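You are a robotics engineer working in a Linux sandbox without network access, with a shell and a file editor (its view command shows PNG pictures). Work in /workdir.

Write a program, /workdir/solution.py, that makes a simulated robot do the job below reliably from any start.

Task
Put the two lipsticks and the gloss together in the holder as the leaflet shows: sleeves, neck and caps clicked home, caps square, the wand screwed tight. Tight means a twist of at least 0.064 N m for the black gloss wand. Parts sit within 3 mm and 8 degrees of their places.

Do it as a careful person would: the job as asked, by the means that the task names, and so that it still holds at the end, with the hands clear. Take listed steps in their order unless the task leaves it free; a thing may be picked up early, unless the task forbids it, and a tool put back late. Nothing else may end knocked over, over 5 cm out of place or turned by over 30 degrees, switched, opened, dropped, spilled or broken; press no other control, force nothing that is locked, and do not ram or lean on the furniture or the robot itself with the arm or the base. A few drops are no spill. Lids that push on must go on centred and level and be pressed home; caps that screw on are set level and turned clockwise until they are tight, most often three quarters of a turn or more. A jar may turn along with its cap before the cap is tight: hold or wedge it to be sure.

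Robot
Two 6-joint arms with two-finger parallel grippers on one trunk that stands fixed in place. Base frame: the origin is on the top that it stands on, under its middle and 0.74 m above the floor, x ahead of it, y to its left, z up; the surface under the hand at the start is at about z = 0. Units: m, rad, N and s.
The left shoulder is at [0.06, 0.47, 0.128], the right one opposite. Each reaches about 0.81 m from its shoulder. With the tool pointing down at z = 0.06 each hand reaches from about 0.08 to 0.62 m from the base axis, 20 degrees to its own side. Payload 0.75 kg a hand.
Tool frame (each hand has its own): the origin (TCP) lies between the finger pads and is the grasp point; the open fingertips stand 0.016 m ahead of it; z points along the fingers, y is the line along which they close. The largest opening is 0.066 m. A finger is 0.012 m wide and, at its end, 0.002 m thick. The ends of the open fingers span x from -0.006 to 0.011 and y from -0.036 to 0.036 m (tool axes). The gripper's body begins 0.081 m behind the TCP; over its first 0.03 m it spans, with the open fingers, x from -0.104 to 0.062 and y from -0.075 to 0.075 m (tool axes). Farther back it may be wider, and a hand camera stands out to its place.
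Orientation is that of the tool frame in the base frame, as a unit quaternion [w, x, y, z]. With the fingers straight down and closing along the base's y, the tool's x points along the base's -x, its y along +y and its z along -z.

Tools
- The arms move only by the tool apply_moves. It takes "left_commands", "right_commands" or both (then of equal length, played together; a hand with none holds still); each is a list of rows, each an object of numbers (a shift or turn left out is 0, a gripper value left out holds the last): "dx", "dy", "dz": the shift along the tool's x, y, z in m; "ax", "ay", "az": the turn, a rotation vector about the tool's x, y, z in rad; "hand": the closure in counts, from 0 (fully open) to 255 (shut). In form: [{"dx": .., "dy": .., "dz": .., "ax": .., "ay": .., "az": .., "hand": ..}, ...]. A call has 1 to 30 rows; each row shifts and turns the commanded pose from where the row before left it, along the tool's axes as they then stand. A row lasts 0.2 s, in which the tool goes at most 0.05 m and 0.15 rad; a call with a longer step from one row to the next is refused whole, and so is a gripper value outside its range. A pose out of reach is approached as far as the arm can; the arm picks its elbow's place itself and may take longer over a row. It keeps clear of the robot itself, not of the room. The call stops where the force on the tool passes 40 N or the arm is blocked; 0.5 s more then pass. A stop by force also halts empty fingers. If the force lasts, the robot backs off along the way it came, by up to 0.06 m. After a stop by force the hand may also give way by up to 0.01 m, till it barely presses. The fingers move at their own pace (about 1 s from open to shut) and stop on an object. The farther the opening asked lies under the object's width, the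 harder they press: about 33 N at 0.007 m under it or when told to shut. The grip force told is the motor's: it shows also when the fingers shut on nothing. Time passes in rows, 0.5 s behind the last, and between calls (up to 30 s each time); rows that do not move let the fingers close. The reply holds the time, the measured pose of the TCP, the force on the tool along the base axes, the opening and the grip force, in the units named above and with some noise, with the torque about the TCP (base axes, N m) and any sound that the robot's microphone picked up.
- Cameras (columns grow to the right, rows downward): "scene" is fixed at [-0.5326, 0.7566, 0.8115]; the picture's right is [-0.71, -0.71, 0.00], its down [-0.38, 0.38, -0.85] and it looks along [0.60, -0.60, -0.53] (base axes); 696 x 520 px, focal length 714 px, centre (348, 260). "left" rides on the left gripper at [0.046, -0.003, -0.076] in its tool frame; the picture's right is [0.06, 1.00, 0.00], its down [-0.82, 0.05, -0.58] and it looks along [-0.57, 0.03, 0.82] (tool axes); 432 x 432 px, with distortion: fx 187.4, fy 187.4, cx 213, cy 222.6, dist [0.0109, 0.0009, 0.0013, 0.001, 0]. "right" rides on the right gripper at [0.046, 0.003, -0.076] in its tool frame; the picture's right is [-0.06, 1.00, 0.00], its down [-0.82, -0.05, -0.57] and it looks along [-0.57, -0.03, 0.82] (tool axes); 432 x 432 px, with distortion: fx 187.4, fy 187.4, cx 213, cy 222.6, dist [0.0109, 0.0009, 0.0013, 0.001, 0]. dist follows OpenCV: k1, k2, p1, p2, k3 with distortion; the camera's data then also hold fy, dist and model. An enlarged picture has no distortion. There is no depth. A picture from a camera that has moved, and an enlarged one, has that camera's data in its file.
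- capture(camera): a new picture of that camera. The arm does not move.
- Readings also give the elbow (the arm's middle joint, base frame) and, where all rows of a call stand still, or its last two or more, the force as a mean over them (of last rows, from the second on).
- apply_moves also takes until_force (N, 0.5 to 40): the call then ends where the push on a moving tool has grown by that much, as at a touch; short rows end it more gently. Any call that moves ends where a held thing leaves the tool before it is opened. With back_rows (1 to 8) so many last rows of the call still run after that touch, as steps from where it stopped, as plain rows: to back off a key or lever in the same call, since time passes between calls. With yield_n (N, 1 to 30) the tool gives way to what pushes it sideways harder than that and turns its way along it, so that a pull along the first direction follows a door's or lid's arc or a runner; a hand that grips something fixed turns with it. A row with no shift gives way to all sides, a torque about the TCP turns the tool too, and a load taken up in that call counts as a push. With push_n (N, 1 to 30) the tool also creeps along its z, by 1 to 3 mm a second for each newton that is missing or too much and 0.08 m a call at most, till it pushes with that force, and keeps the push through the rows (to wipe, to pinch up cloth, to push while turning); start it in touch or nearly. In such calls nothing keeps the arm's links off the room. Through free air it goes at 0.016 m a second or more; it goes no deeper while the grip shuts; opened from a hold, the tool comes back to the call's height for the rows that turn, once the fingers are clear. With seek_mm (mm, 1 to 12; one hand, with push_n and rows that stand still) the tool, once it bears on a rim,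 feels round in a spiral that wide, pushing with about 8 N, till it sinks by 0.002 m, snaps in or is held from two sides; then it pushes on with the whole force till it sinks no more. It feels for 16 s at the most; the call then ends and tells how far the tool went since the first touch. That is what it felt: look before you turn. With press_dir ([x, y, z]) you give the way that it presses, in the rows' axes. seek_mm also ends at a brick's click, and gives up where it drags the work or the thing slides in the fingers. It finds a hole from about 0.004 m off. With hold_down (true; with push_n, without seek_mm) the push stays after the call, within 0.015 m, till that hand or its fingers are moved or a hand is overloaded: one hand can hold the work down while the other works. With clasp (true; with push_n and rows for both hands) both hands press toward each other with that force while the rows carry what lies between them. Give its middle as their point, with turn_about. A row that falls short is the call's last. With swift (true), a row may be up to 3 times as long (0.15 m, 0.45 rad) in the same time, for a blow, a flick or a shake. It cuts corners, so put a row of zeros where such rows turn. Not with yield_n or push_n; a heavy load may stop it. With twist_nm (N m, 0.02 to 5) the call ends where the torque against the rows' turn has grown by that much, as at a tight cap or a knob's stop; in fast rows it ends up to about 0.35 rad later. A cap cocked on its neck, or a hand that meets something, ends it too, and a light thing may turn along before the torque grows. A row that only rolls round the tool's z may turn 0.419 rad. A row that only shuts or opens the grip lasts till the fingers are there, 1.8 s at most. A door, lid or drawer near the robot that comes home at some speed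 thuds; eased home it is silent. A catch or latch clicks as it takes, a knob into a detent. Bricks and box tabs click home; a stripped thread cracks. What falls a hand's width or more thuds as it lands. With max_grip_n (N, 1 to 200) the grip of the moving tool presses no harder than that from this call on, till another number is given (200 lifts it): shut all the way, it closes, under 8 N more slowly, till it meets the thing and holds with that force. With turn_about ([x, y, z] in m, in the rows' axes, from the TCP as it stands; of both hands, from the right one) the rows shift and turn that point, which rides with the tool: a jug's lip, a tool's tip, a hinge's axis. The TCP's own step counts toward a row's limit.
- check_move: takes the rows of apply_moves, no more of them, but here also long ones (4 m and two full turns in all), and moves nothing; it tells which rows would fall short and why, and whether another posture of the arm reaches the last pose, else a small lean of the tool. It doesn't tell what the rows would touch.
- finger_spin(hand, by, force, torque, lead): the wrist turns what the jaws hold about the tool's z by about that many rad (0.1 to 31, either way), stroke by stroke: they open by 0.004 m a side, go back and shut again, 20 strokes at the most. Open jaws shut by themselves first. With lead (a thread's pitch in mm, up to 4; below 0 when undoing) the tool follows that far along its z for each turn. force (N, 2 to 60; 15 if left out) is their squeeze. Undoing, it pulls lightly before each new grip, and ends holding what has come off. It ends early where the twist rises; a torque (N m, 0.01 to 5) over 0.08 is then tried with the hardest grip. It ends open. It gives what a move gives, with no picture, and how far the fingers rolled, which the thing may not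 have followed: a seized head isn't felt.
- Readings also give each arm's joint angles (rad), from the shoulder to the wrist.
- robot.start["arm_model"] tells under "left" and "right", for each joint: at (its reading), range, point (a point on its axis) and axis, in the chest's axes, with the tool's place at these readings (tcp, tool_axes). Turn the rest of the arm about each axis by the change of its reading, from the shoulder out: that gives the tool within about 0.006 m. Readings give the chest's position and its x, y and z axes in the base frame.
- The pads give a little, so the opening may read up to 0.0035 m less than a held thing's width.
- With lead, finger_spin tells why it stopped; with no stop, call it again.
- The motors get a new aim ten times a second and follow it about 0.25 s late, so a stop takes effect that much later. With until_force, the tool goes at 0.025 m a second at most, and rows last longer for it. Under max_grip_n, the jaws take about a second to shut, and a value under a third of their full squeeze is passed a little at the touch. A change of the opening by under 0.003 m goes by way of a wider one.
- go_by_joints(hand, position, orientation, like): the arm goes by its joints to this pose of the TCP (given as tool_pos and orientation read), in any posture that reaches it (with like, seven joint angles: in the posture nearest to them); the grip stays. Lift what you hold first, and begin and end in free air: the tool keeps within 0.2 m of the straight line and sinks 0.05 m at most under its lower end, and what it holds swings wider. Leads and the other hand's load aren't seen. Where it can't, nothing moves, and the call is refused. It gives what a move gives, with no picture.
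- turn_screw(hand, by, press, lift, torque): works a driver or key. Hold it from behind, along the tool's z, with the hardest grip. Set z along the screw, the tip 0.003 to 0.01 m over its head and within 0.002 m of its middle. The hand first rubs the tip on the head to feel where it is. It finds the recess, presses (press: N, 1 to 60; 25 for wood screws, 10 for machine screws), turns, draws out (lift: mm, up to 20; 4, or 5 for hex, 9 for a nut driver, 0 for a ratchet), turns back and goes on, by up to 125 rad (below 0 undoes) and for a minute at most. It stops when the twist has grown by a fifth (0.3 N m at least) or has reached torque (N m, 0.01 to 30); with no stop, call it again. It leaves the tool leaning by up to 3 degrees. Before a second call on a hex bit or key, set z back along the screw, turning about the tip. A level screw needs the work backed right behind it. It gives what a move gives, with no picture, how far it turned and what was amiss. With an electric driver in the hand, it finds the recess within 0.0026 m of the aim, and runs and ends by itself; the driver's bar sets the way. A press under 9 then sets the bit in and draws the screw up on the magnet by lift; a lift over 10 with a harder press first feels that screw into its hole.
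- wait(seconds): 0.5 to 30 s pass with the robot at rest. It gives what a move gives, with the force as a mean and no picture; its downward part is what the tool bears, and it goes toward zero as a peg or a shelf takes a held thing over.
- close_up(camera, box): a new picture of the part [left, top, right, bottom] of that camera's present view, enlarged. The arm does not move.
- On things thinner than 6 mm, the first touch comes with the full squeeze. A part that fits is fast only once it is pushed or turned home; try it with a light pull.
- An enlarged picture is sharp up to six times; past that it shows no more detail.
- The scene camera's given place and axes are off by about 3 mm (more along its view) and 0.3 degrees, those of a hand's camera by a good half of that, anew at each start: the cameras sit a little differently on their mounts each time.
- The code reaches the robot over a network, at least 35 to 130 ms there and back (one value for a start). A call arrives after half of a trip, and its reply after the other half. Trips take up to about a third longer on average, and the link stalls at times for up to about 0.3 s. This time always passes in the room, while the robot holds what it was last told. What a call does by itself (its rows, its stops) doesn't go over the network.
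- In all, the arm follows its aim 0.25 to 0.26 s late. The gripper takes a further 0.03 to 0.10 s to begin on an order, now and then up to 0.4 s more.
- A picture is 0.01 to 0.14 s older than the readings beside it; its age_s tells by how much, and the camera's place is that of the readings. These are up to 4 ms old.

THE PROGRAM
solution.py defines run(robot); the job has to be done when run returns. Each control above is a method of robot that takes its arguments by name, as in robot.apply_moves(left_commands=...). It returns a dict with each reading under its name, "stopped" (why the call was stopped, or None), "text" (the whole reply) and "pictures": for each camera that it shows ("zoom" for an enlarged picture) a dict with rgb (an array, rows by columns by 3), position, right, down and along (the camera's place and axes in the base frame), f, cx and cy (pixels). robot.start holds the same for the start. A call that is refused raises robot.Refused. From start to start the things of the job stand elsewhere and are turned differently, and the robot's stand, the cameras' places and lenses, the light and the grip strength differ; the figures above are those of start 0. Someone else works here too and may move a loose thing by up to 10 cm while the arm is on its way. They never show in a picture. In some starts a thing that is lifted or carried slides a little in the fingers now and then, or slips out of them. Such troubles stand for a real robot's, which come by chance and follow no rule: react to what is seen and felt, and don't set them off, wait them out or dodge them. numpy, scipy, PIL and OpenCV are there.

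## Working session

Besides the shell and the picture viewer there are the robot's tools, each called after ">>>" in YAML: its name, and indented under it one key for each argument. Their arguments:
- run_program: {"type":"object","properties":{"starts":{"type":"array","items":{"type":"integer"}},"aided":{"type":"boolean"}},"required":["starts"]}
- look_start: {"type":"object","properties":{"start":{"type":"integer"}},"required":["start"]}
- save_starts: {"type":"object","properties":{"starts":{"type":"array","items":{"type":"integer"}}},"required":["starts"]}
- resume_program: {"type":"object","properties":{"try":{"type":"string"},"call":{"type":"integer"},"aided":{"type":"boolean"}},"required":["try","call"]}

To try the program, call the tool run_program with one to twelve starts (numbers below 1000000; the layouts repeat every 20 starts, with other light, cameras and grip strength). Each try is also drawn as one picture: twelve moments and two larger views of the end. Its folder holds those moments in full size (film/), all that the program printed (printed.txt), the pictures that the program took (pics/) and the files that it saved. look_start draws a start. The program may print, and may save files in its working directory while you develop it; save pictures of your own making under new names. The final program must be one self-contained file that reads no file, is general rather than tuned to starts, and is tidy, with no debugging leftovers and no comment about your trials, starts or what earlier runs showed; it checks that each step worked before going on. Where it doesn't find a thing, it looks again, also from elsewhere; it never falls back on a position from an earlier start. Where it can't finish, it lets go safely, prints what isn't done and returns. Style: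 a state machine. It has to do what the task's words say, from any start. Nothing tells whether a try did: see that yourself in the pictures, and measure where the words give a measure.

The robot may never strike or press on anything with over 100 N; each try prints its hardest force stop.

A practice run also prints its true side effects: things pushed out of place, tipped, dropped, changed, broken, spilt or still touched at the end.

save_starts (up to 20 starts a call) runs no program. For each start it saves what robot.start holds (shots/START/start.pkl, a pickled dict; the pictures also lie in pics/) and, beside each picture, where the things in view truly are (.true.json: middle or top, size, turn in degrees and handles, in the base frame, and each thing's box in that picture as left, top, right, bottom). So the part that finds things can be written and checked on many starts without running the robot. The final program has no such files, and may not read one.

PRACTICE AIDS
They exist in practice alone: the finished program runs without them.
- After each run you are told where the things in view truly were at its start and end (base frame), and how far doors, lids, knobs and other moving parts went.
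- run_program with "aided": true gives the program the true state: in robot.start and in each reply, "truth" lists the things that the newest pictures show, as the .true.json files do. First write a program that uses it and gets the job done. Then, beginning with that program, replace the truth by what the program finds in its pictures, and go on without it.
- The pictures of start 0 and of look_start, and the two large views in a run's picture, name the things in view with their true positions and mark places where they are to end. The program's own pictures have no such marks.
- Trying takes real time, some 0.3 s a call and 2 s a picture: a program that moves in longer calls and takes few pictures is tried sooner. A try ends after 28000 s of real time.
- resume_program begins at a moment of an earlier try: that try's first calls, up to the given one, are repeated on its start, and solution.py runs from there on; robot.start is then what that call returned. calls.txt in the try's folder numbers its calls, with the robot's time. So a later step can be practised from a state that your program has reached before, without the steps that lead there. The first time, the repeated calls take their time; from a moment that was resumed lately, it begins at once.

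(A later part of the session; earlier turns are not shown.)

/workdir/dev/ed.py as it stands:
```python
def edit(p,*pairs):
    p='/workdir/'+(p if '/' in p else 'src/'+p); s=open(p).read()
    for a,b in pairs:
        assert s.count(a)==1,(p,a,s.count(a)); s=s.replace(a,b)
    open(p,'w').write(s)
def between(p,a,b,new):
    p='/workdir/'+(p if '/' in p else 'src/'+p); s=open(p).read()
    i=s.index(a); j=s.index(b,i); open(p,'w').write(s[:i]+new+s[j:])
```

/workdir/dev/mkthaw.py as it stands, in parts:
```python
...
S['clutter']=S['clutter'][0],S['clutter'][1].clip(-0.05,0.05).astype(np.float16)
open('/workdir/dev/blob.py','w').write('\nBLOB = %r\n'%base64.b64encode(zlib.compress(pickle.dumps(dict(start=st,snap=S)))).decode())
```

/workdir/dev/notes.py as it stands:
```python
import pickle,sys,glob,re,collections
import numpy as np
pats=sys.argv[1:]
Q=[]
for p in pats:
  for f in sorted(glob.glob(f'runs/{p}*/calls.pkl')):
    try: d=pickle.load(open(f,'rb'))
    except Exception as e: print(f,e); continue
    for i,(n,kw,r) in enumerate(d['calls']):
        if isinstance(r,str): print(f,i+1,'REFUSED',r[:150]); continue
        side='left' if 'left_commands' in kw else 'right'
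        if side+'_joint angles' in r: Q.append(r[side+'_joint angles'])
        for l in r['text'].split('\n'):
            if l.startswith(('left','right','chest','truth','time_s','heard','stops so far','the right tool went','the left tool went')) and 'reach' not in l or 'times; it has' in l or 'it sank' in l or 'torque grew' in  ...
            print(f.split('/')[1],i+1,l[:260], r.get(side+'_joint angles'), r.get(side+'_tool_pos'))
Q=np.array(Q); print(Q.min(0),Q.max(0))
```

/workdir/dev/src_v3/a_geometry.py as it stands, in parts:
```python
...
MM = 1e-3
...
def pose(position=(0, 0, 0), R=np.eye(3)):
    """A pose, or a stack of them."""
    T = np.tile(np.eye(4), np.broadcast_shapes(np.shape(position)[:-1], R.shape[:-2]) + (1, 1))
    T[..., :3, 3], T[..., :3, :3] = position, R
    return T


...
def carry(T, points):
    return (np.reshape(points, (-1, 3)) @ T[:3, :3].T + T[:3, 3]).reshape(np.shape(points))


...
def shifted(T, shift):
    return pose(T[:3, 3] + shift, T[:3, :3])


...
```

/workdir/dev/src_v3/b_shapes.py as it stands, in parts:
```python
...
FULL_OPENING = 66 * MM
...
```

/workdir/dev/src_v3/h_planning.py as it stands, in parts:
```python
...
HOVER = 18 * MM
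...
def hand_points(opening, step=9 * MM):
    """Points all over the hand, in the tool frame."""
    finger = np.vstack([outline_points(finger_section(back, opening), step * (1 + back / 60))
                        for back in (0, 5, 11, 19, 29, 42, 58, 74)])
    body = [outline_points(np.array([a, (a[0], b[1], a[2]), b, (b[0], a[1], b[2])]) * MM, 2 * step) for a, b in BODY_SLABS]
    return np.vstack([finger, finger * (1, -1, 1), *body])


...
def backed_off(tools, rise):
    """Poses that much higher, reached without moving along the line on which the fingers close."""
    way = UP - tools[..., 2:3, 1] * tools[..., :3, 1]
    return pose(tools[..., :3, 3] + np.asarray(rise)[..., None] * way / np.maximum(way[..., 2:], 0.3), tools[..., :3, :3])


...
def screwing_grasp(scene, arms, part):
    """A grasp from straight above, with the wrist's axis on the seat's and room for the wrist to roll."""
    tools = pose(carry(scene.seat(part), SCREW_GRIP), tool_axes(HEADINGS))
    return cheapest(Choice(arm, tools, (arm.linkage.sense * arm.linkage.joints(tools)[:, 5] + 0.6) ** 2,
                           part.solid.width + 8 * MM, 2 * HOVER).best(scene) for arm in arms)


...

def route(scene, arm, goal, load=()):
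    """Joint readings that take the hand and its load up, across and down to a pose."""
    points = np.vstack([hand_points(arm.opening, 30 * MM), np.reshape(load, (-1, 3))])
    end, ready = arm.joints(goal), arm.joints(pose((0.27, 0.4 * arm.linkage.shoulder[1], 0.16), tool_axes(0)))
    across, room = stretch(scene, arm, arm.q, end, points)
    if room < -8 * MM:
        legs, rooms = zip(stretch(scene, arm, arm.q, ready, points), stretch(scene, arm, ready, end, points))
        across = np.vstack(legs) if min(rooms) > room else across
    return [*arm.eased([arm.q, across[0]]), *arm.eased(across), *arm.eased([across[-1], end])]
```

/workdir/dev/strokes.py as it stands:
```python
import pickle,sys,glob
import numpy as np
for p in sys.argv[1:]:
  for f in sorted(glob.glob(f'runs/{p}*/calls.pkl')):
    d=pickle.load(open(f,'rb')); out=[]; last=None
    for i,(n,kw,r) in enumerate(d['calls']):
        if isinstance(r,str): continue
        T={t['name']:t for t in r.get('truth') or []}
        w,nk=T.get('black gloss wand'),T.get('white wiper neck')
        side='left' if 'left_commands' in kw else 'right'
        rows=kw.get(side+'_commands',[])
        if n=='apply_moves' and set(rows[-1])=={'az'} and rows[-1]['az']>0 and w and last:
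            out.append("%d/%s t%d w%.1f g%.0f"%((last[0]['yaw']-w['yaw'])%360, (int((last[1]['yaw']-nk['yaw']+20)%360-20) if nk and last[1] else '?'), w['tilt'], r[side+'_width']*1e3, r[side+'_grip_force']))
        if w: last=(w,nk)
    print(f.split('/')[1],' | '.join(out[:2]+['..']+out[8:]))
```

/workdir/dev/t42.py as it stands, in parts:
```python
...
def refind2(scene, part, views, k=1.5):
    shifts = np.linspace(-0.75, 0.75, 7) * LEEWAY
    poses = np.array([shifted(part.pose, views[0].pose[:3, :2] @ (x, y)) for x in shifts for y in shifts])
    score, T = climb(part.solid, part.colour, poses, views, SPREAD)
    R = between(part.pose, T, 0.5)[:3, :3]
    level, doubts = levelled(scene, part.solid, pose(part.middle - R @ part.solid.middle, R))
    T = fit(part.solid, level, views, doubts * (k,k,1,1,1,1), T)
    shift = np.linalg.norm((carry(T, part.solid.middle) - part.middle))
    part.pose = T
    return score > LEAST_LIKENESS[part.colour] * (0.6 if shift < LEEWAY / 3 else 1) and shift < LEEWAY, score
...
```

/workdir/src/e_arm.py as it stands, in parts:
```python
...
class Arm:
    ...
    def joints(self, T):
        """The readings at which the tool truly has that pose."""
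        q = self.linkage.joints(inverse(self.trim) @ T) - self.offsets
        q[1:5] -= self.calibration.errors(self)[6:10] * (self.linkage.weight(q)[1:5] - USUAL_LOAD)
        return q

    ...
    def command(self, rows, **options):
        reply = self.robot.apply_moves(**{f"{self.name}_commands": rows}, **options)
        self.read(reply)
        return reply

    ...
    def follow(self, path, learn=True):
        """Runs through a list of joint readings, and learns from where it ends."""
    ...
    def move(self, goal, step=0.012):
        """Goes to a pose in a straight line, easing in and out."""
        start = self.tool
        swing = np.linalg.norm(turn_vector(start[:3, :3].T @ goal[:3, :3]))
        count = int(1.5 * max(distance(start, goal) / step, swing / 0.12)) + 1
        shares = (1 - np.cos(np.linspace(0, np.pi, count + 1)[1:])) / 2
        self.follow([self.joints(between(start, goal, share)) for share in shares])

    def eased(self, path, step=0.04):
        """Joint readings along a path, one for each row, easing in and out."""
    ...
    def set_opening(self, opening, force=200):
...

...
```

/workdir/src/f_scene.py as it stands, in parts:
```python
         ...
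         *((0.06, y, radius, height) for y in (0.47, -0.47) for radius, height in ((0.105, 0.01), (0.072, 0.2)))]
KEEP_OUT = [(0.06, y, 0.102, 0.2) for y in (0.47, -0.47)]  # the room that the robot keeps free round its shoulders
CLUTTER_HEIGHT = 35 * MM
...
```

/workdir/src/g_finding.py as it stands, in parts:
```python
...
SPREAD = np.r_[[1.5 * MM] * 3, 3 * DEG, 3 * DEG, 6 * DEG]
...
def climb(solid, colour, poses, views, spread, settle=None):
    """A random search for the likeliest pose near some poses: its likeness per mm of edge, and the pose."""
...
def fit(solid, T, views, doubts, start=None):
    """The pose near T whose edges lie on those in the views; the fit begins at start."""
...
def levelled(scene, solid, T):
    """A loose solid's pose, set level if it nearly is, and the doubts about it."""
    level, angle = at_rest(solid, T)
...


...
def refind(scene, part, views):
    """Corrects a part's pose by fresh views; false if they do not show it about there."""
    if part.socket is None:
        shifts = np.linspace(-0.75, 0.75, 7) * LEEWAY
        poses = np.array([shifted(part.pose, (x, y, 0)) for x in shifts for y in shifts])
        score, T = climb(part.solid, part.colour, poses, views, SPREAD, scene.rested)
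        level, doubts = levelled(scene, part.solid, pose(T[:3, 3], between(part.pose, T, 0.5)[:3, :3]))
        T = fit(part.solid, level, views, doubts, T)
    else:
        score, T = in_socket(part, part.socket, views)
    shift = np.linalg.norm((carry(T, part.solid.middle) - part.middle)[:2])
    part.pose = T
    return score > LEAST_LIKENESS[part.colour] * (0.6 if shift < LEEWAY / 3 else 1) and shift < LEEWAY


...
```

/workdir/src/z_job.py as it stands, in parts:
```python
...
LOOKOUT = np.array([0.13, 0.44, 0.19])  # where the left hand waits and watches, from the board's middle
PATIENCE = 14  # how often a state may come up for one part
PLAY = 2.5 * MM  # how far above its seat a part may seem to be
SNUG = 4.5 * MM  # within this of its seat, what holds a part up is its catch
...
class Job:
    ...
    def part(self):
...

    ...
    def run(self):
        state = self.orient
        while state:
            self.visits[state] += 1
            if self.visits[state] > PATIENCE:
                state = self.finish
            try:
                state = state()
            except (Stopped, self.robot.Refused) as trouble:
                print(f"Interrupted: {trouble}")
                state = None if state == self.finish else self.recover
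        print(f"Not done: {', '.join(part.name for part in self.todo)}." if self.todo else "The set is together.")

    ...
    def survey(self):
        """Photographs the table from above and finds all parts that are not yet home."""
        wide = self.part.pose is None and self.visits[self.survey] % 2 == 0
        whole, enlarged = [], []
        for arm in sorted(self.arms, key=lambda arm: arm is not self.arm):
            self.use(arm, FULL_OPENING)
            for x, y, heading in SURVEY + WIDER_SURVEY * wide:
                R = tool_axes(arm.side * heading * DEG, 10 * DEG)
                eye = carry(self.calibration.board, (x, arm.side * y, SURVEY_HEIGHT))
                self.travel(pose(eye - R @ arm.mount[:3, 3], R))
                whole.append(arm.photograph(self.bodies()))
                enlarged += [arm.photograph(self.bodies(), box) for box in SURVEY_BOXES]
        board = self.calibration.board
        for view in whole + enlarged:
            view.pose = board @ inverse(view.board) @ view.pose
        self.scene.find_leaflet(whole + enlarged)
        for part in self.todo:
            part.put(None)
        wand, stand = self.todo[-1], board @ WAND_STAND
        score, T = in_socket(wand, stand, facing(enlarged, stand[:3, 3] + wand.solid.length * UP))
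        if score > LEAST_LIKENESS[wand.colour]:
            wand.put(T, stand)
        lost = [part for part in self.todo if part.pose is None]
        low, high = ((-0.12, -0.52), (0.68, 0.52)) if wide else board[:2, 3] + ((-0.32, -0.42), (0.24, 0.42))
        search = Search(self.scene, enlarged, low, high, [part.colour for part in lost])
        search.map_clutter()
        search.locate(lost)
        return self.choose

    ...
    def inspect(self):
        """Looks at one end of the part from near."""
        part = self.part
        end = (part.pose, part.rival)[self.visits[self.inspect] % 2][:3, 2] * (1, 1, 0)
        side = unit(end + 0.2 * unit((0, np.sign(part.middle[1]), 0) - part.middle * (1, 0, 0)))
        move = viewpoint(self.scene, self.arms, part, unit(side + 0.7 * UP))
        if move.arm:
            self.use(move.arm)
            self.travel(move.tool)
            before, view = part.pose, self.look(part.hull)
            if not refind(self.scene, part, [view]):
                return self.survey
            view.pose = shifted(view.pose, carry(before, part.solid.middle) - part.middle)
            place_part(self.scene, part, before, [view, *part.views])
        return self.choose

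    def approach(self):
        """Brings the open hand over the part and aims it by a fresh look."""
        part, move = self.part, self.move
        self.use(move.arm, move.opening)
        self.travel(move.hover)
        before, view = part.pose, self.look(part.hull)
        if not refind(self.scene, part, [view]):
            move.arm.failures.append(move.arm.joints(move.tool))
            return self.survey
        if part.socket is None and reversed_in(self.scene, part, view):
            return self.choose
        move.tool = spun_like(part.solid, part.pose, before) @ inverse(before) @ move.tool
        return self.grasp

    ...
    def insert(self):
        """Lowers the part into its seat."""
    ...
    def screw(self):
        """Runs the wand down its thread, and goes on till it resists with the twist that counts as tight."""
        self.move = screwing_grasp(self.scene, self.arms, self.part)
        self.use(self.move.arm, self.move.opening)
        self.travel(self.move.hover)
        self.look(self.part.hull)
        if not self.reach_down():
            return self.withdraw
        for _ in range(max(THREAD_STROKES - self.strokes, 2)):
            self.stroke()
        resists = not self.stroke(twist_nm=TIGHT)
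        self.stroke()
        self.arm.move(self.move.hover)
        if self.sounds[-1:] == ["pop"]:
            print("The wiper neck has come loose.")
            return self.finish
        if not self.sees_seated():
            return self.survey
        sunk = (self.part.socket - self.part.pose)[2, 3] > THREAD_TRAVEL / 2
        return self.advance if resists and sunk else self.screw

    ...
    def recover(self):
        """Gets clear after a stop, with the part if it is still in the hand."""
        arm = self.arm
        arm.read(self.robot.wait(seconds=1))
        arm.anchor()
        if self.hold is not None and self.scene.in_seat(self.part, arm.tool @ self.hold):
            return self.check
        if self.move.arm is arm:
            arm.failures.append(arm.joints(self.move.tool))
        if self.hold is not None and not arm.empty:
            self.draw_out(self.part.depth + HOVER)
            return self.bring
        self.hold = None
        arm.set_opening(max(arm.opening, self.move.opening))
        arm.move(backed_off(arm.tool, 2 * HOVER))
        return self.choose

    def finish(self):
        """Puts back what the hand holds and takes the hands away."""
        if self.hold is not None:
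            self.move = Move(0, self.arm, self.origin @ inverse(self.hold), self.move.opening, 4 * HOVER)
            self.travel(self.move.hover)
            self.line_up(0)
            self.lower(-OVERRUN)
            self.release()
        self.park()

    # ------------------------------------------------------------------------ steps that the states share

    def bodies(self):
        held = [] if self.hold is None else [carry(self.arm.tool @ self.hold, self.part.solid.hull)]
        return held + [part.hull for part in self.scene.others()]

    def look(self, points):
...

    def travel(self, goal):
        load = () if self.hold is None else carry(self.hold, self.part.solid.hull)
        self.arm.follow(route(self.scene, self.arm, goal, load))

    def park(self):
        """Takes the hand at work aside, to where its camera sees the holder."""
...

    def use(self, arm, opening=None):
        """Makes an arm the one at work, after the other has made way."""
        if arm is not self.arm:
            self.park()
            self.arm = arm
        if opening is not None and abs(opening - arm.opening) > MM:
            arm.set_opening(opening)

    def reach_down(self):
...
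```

```bash
cd /workdir; cp -r src dev/src_v4; cat > /tmp/e.py <<'E'
import sys; sys.path.insert(0,'/workdir/dev')
from ed import *
between('g_finding.py','        poses = np.array([shifted(part.pose, (x, y, 0)) for x','    else:\n        score, T = in_socket',
'''        poses = np.array([shifted(part.pose, views[0].pose[:3, :2] @ (x, y)) for x in shifts for y in shifts])
        score, T = climb(part.solid, part.colour, poses, views, SPREAD)
        R = between(part.pose, T, 0.5)[:3, :3]
        level, doubts = levelled(scene, part.solid, pose(part.middle - R @ part.solid.middle, R))
        T = fit(part.solid, level, views, doubts * (1.5, 1.5, 1, 1, 1, 1), T)
''')
edit('f_scene.py',('(0.06, y, 0.102, 0.2)','(0.06, y, 0.11, 0.2)'))
between('h_planning.py','def route(','    end, ready = ','''def route(scene, arm, goal, opening, load):
    """Joint readings that take the hand and its load up, and those that take it across and down to a pose."""
    points = np.vstack([hand_points(arm.opening, 30 * MM), hand_points(opening, 30 * MM), np.reshape(load, (-1, 3))])
''')
edit('h_planning.py',('return [*arm.eased([arm.q, across[0]]), *arm.eased(across), *arm.eased([across[-1], end])]',
 'return arm.eased([arm.q, across[0]]), np.vstack([arm.eased(across), arm.eased([across[-1], end])])'))
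edit('z_job.py',
('''    def travel(self, goal):
        load = () if self.hold is None else carry(self.hold, self.part.solid.hull)
        self.arm.follow(route(self.scene, self.arm, goal, load))
''','''    def travel(self, goal, opening=None):
        """Takes the hand at work to a pose; it changes to a given opening only once it has risen clear."""
        arm = self.arm
        load = () if self.hold is None else carry(self.hold, self.part.solid.hull)
        rise, onward = route(self.scene, arm, goal, opening or arm.opening, load)
        if opening and abs(opening - arm.opening) > MM:
            arm.follow(rise, learn=False)
            arm.set_opening(opening)
            rise = ()
        arm.follow([*rise, *onward])
'''),
('''    def use(self, arm, opening=None):''','''    def use(self, arm):'''),
('''            self.arm = arm
        if opening is not None and abs(opening - arm.opening) > MM:
            arm.set_opening(opening)
''','''            self.arm = arm
'''),
('self.use(arm, FULL_OPENING)','self.use(arm)'),
('self.travel(pose(eye - R @ arm.mount[:3, 3], R))','self.travel(pose(eye - R @ arm.mount[:3, 3], R), FULL_OPENING)'),
('''        self.use(move.arm, move.opening)
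        self.travel(move.hover)
''','''        self.use(move.arm)
        self.travel(move.hover, move.opening)
'''),
('''        self.use(self.move.arm, self.move.opening)
        self.travel(self.move.hover)
''','''        self.use(self.move.arm)
        self.travel(self.move.hover, self.move.opening)
'''),
)
E
python3 /tmp/e.py; tail -50 runs/043_start426/trace.txt | cut -c1-150 | grep -E "^\[|stopped"; cat runs/043_start426/printed.txt | tail -5 | cut -c1-200
```

```text
[793 t1244] survey wiper neck
   #826 apply_moves stopped: stopped in row 11 (right hand): the force on the tool passed its limit at 40 N (the readings are from after the stop); th
[826 t1294] recover wiper neck
[829 t1298] choose wiper neck
[829 t1298] inspect wiper neck
   #833 apply_moves stopped: stopped in row 18 (left hand): the force on the tool passed its limit at 40 N (the readings are from after the stop); the
[833 t1314] recover wiper neck
[836 t1318] choose wiper neck
[836 t1318] inspect wiper neck
   #838 apply_moves stopped: stopped in row 11 (left hand): the force on the tool passed its limit at 40 N (the readings are from after the stop); the
[838 t1328] recover wiper neck
[841 t1332] choose wiper neck
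[841 t1332] approach wiper neck
   #843 apply_moves stopped: stopped in row 9 (left hand): the force on the tool passed its limit at 44 N (the readings are from after the stop); the 
[843 t1336] recover wiper neck
   #846 apply_moves stopped: stopped in row 5 (left hand): the force on the tool passed its limit at 55 N (the readings are from after the stop); the 
[846 t1340] recover wiper neck
   #849 apply_moves stopped: stopped in row 3 (left hand): the force on the tool passed its limit at 54 N (the readings are from after the stop); the 
[849 t1344] recover wiper neck
   #852 apply_moves stopped: stopped in row 3 (left hand): the force on the tool passed its limit at 64 N (the readings are from after the stop); the 
[852 t1348] recover wiper neck
   #855 apply_moves stopped: stopped in row 4 (left hand): the force on the tool passed its limit at 61 N (the readings are from after the stop); the 
[855 t1352] finish wiper neck
Interrupted: stopped in row 5 (left hand): the force on the tool passed its limit at 55 N (the readings are from after the stop); the commanded pose is now the measured one
Interrupted: stopped in row 3 (left hand): the force on the tool passed its limit at 54 N (the readings are from after the stop); the commanded pose is now the measured one
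Interrupted: stopped in row 3 (left hand): the force on the tool passed its limit at 64 N (the readings are from after the stop); the commanded pose is now the measured one
Interrupted: stopped in row 4 (left hand): the force on the tool passed its limit at 61 N (the readings are from after the stop); the commanded pose is now the measured one
Not done: wiper neck, gloss wand.
```

```bash
cd /workdir; cat > /tmp/e.py <<'E'
import sys; sys.path.insert(0,'/workdir/dev')
from ed import *
edit('z_job.py',
('''PATIENCE = 14  # how often a state may come up for one part
''','''PATIENCE, MOST_STOPS = 14, 4  # for one part: how often a state may come up, and how often a move may be stopped
'''),
('if self.visits[state] > PATIENCE:','if self.visits[state] > (MOST_STOPS if state == self.recover else PATIENCE):'),
('state = None if state == self.finish else self.recover','state = self.let_go if state == self.finish else self.recover'),
('''        arm.move(backed_off(arm.tool, 2 * HOVER))
        return self.choose
''','''        arm.move(backed_off(arm.tool, 2 * HOVER))
        return self.survey
'''),
('''        self.park()

    # ---''','''        self.park()

    def let_go(self):
        """Opens the hand where it stands, since it can get no farther."""
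        if self.hold is not None:
            self.arm.command([{"hand": 0}])

    # ---'''),
('''        self.move = screwing_grasp(self.scene, self.arms, self.part)
''','''        self.move = screwing_grasp(self.scene, self.arms, self.part)
        if not self.move.arm:
            return self.survey
'''))
E
python3 /tmp/e.py; ./mk.sh dev/trace.py; python3 -c "import solution"
```

```text
2293 solution.py
```

>>> run_program:
  starts: [426,440,436,442,448,449]
  aided: true

```text
start 426: the program ran to its end; ended at 817 s after 580 calls; force stops 0; side effects: none; picture: runs/044_start426/film.png
truly, at the start (base frame, m): garnet lipstick case middle [0.136, 0.241, 0.012], turned 149.0 degrees; garnet lipstick bullet middle [0.221, -0.073, 0.026], turned 6.0 degrees; petal lipstick case middle [0.257, 0.251, 0.02], turned 151.0 degrees; petal lipstick bullet middle [0.201, -0.217, 0.026], turned 14.0 degrees; coral gloss tube middle [0.389, -0.135, 0.041], turned -56.0 degrees; gold twist sleeve middle [0.151, 0.153, 0.024], turned -82.0 degrees; garnet lipstick cap middle [0.381, -0.095, 0.034], turned -62.0 degrees; silver twist sleeve middle [0.194, 0.038, 0.032], turned 160.0 degrees; petal lipstick cap middle [0.108, 0.191, 0.026], turned 15.0 degrees; white wiper neck middle [0.455, -0.216, 0.008], turned 59.0 degrees; black gloss wand middle [0.38, -0.225, 0.06], turned 90.0 degrees; steel lipstick holder middle [0.29, -0.01, 0.019], turned -90.0 degrees; green work board middle [0.3, -0.01, 0.035], turned -90.0 degrees; lip set leaflet middle [0.536, 0.007, 0.133], turned -89.0 degrees; white wash cloth middle [0.255, -0.442, 0.019]
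truly, at the end (base frame, m): garnet lipstick case middle [0.29, 0.048, 0.03], turned -180.0 degrees; petal lipstick case middle [0.29, -0.01, 0.03], turned -90.0 degrees; coral gloss tube middle [0.29, -0.068, 0.051], turned -92.0 degrees; garnet lipstick cap middle [0.29, 0.048, 0.068], turned 0.0 degrees; petal lipstick cap middle [0.29, -0.01, 0.068], turned 90.0 degrees; black gloss wand middle [0.29, -0.068, 0.078], turned -41.0 degrees; white wash cloth middle [0.255, -0.442, 0.019]; lip set leaflet middle [0.536, 0.007, 0.133], turned -89.0 degrees
The set is together.

start 440: the program ran to its end; ended at 663 s after 533 calls; force stops 0; side effects: none; picture: runs/044_start440/film.png
truly, at the start (base frame, m): garnet lipstick case middle [0.395, 0.019, 0.02], turned -33.0 degrees; garnet lipstick bullet middle [0.441, -0.069, 0.006], turned 90.0 degrees; petal lipstick case middle [0.112, 0.07, 0.012], turned 87.0 degrees; petal lipstick bullet middle [0.191, 0.038, 0.026], turned -68.0 degrees; coral gloss tube middle [0.396, -0.298, 0.033], turned -126.0 degrees; gold twist sleeve middle [0.268, 0.229, 0.032], turned 100.0 degrees; garnet lipstick cap middle [0.322, 0.275, 0.026], turned 13.0 degrees; silver twist sleeve middle [0.125, 0.006, 0.024], turned 162.0 degrees; petal lipstick cap middle [0.158, 0.239, 0.026], turned 1.0 degrees; white wiper neck middle [0.218, -0.058, 0.019], turned -131.0 degrees; black gloss wand middle [0.38, -0.225, 0.06], turned 90.0 degrees; steel lipstick holder middle [0.29, -0.01, 0.019], turned -90.0 degrees; green work board middle [0.3, -0.01, 0.035], turned -90.0 degrees; lip set leaflet middle [0.559, 0.019, 0.133], turned -90.0 degrees; white wash cloth middle [0.255, -0.442, 0.019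]
truly, at the end (base frame, m): garnet lipstick case middle [0.29, 0.048, 0.03], turned 0.0 degrees; garnet lipstick bullet middle [0.29, 0.048, 0.07], turned -76.0 degrees; petal lipstick case middle [0.29, -0.01, 0.03], turned 90.0 degrees; coral gloss tube middle [0.29, -0.068, 0.051], turned 179.0 degrees; gold twist sleeve middle [0.29, 0.048, 0.048], turned 139.0 degrees; garnet lipstick cap middle [0.29, 0.048, 0.068], turned 91.0 degrees; petal lipstick cap middle [0.29, -0.01, 0.068], turned 90.0 degrees; black gloss wand middle [0.29, -0.068, 0.078], turned -42.0 degrees; white wash cloth middle [0.255, -0.442, 0.019]; lilac tray middle [0.39, -0.705, 0.018], turned -90.0 degrees; lip set leaflet middle [0.559, 0.019, 0.133], turned -90.0 degrees
The set is together.

start 436: the program ran to its end; ended at 679 s after 565 calls; force stops 0; side effects: none; picture: runs/044_start436/film.png
truly, at the start (base frame, m): garnet lipstick case middle [0.431, -0.124, 0.02], turned -155.0 degrees; garnet lipstick bullet middle [0.195, -0.243, 0.018], turned 131.0 degrees; petal lipstick case middle [0.428, -0.007, 0.02], turned -37.0 degrees; petal lipstick bullet middle [0.363, -0.345, 0.018], turned 95.0 degrees; coral gloss tube middle [0.316, -0.255, 0.041], turned -143.0 degrees; gold twist sleeve middle [0.492, 0.187, 0.024], turned -76.0 degrees; garnet lipstick cap middle [0.247, -0.123, 0.034], turned -136.0 degrees; silver twist sleeve middle [0.493, 0.047, 0.024], turned -100.0 degrees; petal lipstick cap middle [0.12, -0.007, 0.026], turned 169.0 degrees; white wiper neck middle [0.162, 0.044, 0.008], turned -143.0 degrees; black gloss wand middle [0.43, -0.275, 0.06], turned 90.0 degrees; steel lipstick holder middle [0.34,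 -0.06, 0.019], turned -90.0 degrees; green work board middle [0.35, -0.06, 0.035], turned -90.0 degrees; lip set leaflet middle [0.615, -0.06, 0.133], turned -90.0 degrees; white wash cloth middle [0.305, -0.492, 0.019]
truly, at the end (base frame, m): garnet lipstick case middle [0.34, -0.001, 0.03], turned -180.0 degrees; garnet lipstick bullet middle [0.34, -0.001, 0.07], turned 69.0 degrees; petal lipstick case middle [0.34, -0.059, 0.03], turned -90.0 degrees; petal lipstick bullet middle [0.34, -0.059, 0.07], turned 80.0 degrees; coral gloss tube middle [0.34, -0.118, 0.051], turned 178.0 degrees; garnet lipstick cap middle [0.34, -0.001, 0.068], turned -180.0 degrees; silver twist sleeve middle [0.34, -0.059, 0.048], turned -111.0 degrees; petal lipstick cap middle [0.34, -0.059, 0.068], turned 90.0 degrees; white wiper neck middle [0.34, -0.118, 0.087], turned 145.0 degrees; black gloss wand middle [0.34, -0.118, 0.078], turned -39.0 degrees; white wash cloth middle [0.305, -0.492, 0.019]; lilac tray middle [0.44, -0.755, 0.018], turned -90.0 degrees
The set is together.

start 442: the program ran to its end; ended at 708 s after 542 calls; force stops 0; side effects: none; picture: runs/044_start442/film.png
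truly, at the start (base frame, m): garnet lipstick case middle [0.372, 0.2, 0.02], turned 31.0 degrees; garnet lipstick bullet middle [0.37, -0.122, 0.026], turned 139.0 degrees; petal lipstick case middle [0.127, -0.021, 0.012], turned -28.0 degrees; petal lipstick bullet middle [0.153, 0.103, 0.018], turned -139.0 degrees; coral gloss tube middle [0.438, -0.183, 0.033], turned -152.0 degrees; gold twist sleeve middle [0.386, 0.028, 0.032], turned 132.0 degrees; garnet lipstick cap middle [0.353, 0.107, 0.034], turned 89.0 degrees; silver twist sleeve middle [0.161, 0.231, 0.024], turned -112.0 degrees; petal lipstick cap middle [0.32, 0.252, 0.034], turned 81.0 degrees; white wiper neck middle [0.173, -0.062, 0.011], turned -179.0 degrees; black gloss wand middle [0.38, -0.225, 0.06], turned 90.0 degrees; steel lipstick holder middle [0.29, -0.01, 0.019], turned -90.0 degrees; green work board middle [0.3, -0.01, 0.035], turned -90.0 degrees; lip set leaflet middle [0.565, -0.01, 0.133], turned -90.0 degrees; white wash cloth middle [0.255, -0.442, 0.019]
truly, at the end (base frame, m): garnet lipstick case middle [0.29, 0.048, 0.03], turned 0.0 degrees; garnet lipstick bullet middle [0.29, 0.048, 0.07], turned 97.0 degrees; petal lipstick case middle [0.29, -0.01, 0.03], turned 0.0 degrees; coral gloss tube middle [0.29, -0.068, 0.051], turned 88.0 degrees; gold twist sleeve middle [0.29, 0.048, 0.048], turned -179.0 degrees; garnet lipstick cap middle [0.29, 0.048, 0.068], turned 180.0 degrees; petal lipstick cap middle [0.29, -0.01, 0.068], turned 90.0 degrees; black gloss wand middle [0.29, -0.068, 0.078], turned -35.0 degrees; white wash cloth middle [0.255, -0.442, 0.019]
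The set is together.

start 448: the program ran to its end; ended at 602 s after 489 calls; force stops 0; side effects: none; picture: runs/044_start448/film.png
truly, at the start (base frame, m): garnet lipstick case middle [0.26, 0.247, 0.02], turned 140.0 degrees; garnet lipstick bullet middle [0.481, -0.023, 0.018], turned 65.0 degrees; petal lipstick case middle [0.399, 0.196, 0.02], turned -55.0 degrees; petal lipstick bullet middle [0.439, -0.297, 0.018], turned 9.0 degrees; coral gloss tube middle [0.272, 0.08, 0.041], turned 8.0 degrees; gold twist sleeve middle [0.219, 0.133, 0.024], turned 55.0 degrees; garnet lipstick cap middle [0.422, 0.056, 0.034], turned -90.0 degrees; silver twist sleeve middle [0.177, -0.028, 0.024], turned 155.0 degrees; petal lipstick cap middle [0.312, 0.179, 0.034], turned 136.0 degrees; white wiper neck middle [0.303, -0.242, 0.019], turned 173.0 degrees; black gloss wand middle [0.43, -0.225, 0.06], turned 90.0 degrees; steel lipstick holder middle [0.34, -0.01, 0.019], turned -90.0 degrees; green work board middle [0.35, -0.01, 0.035], turned -90.0 degrees; lip set leaflet middle [0.613, -0.032, 0.133], turned -91.0 degrees; white wash cloth middle [0.305, -0.442, 0.019]
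truly, at the end (base frame, m): garnet lipstick case middle [0.34, 0.048, 0.03], turned 180.0 degrees; petal lipstick case middle [0.34, -0.01, 0.03], turned 0.0 degrees; coral gloss tube middle [0.34, -0.068, 0.051], turned -92.0 degrees; gold twist sleeve middle [0.34, 0.048, 0.048], turned 110.0 degrees; garnet lipstick cap middle [0.34, 0.048, 0.068], turned 0.0 degrees; petal lipstick cap middle [0.34, -0.01, 0.068], turned -179.0 degrees; black gloss wand middle [0.34, -0.068, 0.078], turned -46.0 degrees; white wash cloth middle [0.305, -0.442, 0.019]; lilac tray middle [0.44, -0.705, 0.018], turned -90.0 degrees; lip set leaflet middle [0.613, -0.032, 0.133], turned -91.0 degrees
The set is together.

start 449: the program ran to its end; ended at 619 s after 498 calls; force stops 0; side effects: none; picture: runs/044_start449/film.png
truly, at the start (base frame, m): garnet lipstick case middle [0.188, 0.07, 0.02], turned -36.0 degrees; garnet lipstick bullet middle [0.444, 0.023, 0.018], turned 106.0 degrees; petal lipstick case middle [0.383, -0.012, 0.02], turned -32.0 degrees; petal lipstick bullet middle [0.381, -0.084, 0.026], turned 132.0 degrees; coral gloss tube middle [0.365, -0.273, 0.041], turned 158.0 degrees; gold twist sleeve middle [0.416, 0.268, 0.024], turned 42.0 degrees; garnet lipstick cap middle [0.396, 0.107, 0.034], turned -46.0 degrees; silver twist sleeve middle [0.407, 0.048, 0.032], turned -87.0 degrees; petal lipstick cap middle [0.191, 0.121, 0.034], turned 122.0 degrees; white wiper neck middle [0.436, -0.017, 0.011], turned -164.0 degrees; black gloss wand middle [0.38, -0.225, 0.06], turned 90.0 degrees; steel lipstick holder middle [0.29, -0.01, 0.019], turned -90.0 degrees; green work board middle [0.3, -0.01, 0.035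], turned -90.0 degrees; lip set leaflet middle [0.565, -0.01, 0.133], turned -90.0 degrees; white wash cloth middle [0.255, -0.442, 0.019]
truly, at the end (base frame, m): garnet lipstick case middle [0.29, 0.048, 0.03], turned 90.0 degrees; garnet lipstick bullet middle [0.291, 0.047, 0.07], turned 139.0 degrees; petal lipstick case middle [0.29, -0.01, 0.03], turned -90.0 degrees; petal lipstick bullet middle [0.29, -0.011, 0.07], turned 94.0 degrees; coral gloss tube middle [0.29, -0.068, 0.051], turned 88.0 degrees; gold twist sleeve middle [0.29, 0.048, 0.048], turned 66.0 degrees; garnet lipstick cap middle [0.29, 0.048, 0.068], turned 0.0 degrees; silver twist sleeve middle [0.29, -0.01, 0.048], turned -49.0 degrees; petal lipstick cap middle [0.29, -0.01, 0.068], turned -180.0 degrees; white wiper neck middle [0.29, -0.068, 0.087], turned 55.0 degrees; black gloss wand middle [0.29, -0.068, 0.078], turned -33.0 degrees; white wash cloth middle [0.255, -0.442, 0.019]; lilac tray middle [0.39, -0.705, 0.018], turned -90.0 degrees
The set is together.
```

```bash
cd /workdir; cat > dev/tri.sh <<'E'
#!/bin/bash
for r in /workdir/runs/$1_*; do echo "== ${r##*/}"; grep -E "^END|stopped: s|<<<|recover|withdraw|lift_off|\] survey|\] inspect|calls|seek|False|pop|set_down|Trace" $r/trace.txt | grep -v "^END.*\[ *-\?[01]\.[0-9]* *-\?[01]\.[0-9]* *-\?[01]\.[0-9]* *\] [01] " | grep -v -E "torque grew|it sank and bears|twist_nm|\[[0-9] t[0-9]*\] survey" | sed -E 's/\["(left|right) joints[^"]*", //; s/the (left|right) tool went since the first touch/went/' | cut -c1-170; done
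E
chmod +x dev/tri.sh; dev/tri.sh 044; python3 dev/notes.py 044; python3 dev/strokes.py 044
```

```text
== 044_start426
     refind False score -0.17 shift [ 1.   2.6 -0.2] [261.7 253.3  20. ] tilt 0 | true tilt 0 err [ 4.1 68.2  0. ] <<< yaw err 0 true -30.0 agree [40  0 97]
[80 t141] survey petal case
     seek -1 6 s [ 0.  -0.3  0.4] 'went: [-0.0005, 0.0007, -0.0107]']
     seek -1 10 s [ 1.1  1.7 -1.4] 'went: [-0.002, -0.0031, -0.0121]']
[279 t440] inspect petal bullet
     seek -1 4 s [ 0.1 -0.4  0.6] 'went: [-0.0008, 0.0014, -0.0292]', 'heard: snap']
[387 t568] inspect wiper neck
     refind True score 0.28 shift [ 1.3 -2.3  2.7] [ 458.6 -218.9   11.4] tilt 105 | true tilt 105 err [ 0.9 -2.4  3.4] <<< agree [0 0 0]
     refind True score 0.28 shift [1.8 0.9 4.1] [ 458.9 -215.7   12.9] tilt 105 | true tilt 105 err [1.2 0.8 4.9] <<< agree [19  0 10]
     held [202.4 -19.5  35.9] tilt 0 | true tilt 3 err [ 1.1 -1.8  3.9] <<<
[407 t615] set_down wiper neck
END gloss wand [-0.1  0.  -4. ] 0 -41.0
calls 580 cpu 150.082168802
== 044_start436
     seek -1 3 s [ 1.7  1.7 -0.8] 'went: [-0.0004, -0.0008, -0.0112]']
     seek -1 6 s [ 4.4 -6.4  2.6] 'went: [0.0015, -0.0009, -0.0162]', 'heard: snap']
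[222 t286] inspect petal bullet
[342 t418] set_down wiper neck
[359 t439] withdraw wiper neck
[380 t472] set_down wiper neck
END gloss wand [-0.2  0.1 -4. ] 0 -39.0
calls 565 cpu 102.928182517
== 044_start440
[191 t265] inspect garnet bullet
     refind True score 0.68 shift [ 2.  -1.1 -0.5] [442.7 -69.3   5.7] tilt 90 | true tilt 90 err [ 2.2 -1.2 -0.3] <<< agree [  0   0 100]
[207 t287] set_down garnet bullet
     refind True score 0.66 shift [ 0.8 -2.   0.7] [391.6  70.1  14.6] tilt 90 | true tilt 90 err [-0.9 -3.8  0.6] <<< agree [ 0  0 56]
[231 t322] set_down garnet bullet
END gloss wand [-0. -0. -4.] 0 -42.0
calls 533 cpu 103.927528385
== 044_start442
     refind False score -0.25 shift [ 0.   0.  -0.3] [369.8 197.4  20. ] tilt 0 | true tilt 0 err [-4.  51.1  0. ] <<< yaw err 13 true 24.0 agree [10  0 70]
[53 t109] survey garnet case
END gloss wand [-0.3 -0.1 -4. ] 0 -35.0
calls 542 cpu 145.628855552
== 044_start448
END gloss wand [-0.3  0.  -4. ] 0 -46.0
calls 489 cpu 93.638419916
== 044_start449
END gloss wand [-0.2 -0.2 -4. ] 0 -33.0
calls 498 cpu 96.532080071
[-0.143 -0.476  0.     0.595 -0.873  0.606 -2.515] [1.726 1.016 0.    2.574 1.799 2.194 2.176]
044_start426 68/2 t1 w18.0 g12 | 69/0 t1 w17.7 g16 | .. | 68/1 t0 w18.1 g12 | 68/1 t0 w17.6 g13 | 63/18 t0 w17.5 g13 | 38/38 t0 w17.7 g15 | 1/1 t0 w17.8 g16 | 41/40 t0 w17.8 g16
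044_start436 68/2 t1 w17.7 g16 | 68/1 t1 w18.1 g16 | .. | 68/2 t0 w17.5 g13 | 68/0 t0 w17.9 g13 | 63/19 t1 w17.6 g16 | 43/42 t1 w17.6 g15 | 3/3 t0 w17.3 g16 | 46/45 t1 w17.9 g16
044_start440 68/2 t0 w17.8 g12 | 69/1 t0 w18.1 g12 | .. | 68/1 t0 w17.7 g16 | 68/1 t0 w17.6 g12 | 64/21 t0 w17.7 g16 | 41/41 t1 w17.5 g15 | 3/3 t0 w17.7 g16 | 40/40 t1 w17.8 g16
044_start442 68/2 t0 w18.1 g13 | 68/1 t0 w17.4 g13 | .. | 69/1 t1 w17.9 g14 | 68/1 t0 w17.8 g14 | 61/17 t0 w17.6 g13 | 32/32 t0 w17.6 g13 | 8/9 t0 w17.5 g13 | 34/34 t0 w17.6 g13
044_start448 68/1 t0 w18.0 g12 | 68/0 t0 w17.7 g13 | .. | 68/1 t1 w17.6 g16 | 68/1 t1 w17.5 g16 | 62/21 t1 w17.4 g13 | 38/38 t2 w17.7 g15 | 10/10 t1 w17.5 g15 | 41/41 t1 w17.5 g15
044_start449 68/2 t0 w17.7 g16 | 69/0 t1 w17.9 g16 | .. | 68/0 t1 w18.0 g12 | 68/1 t0 w17.7 g16 | 65/20 t1 w17.8 g16 | 36/36 t1 w17.6 g16 | 4/5 t0 w17.3 g16 | 40/39 t0 w17.8 g16
```

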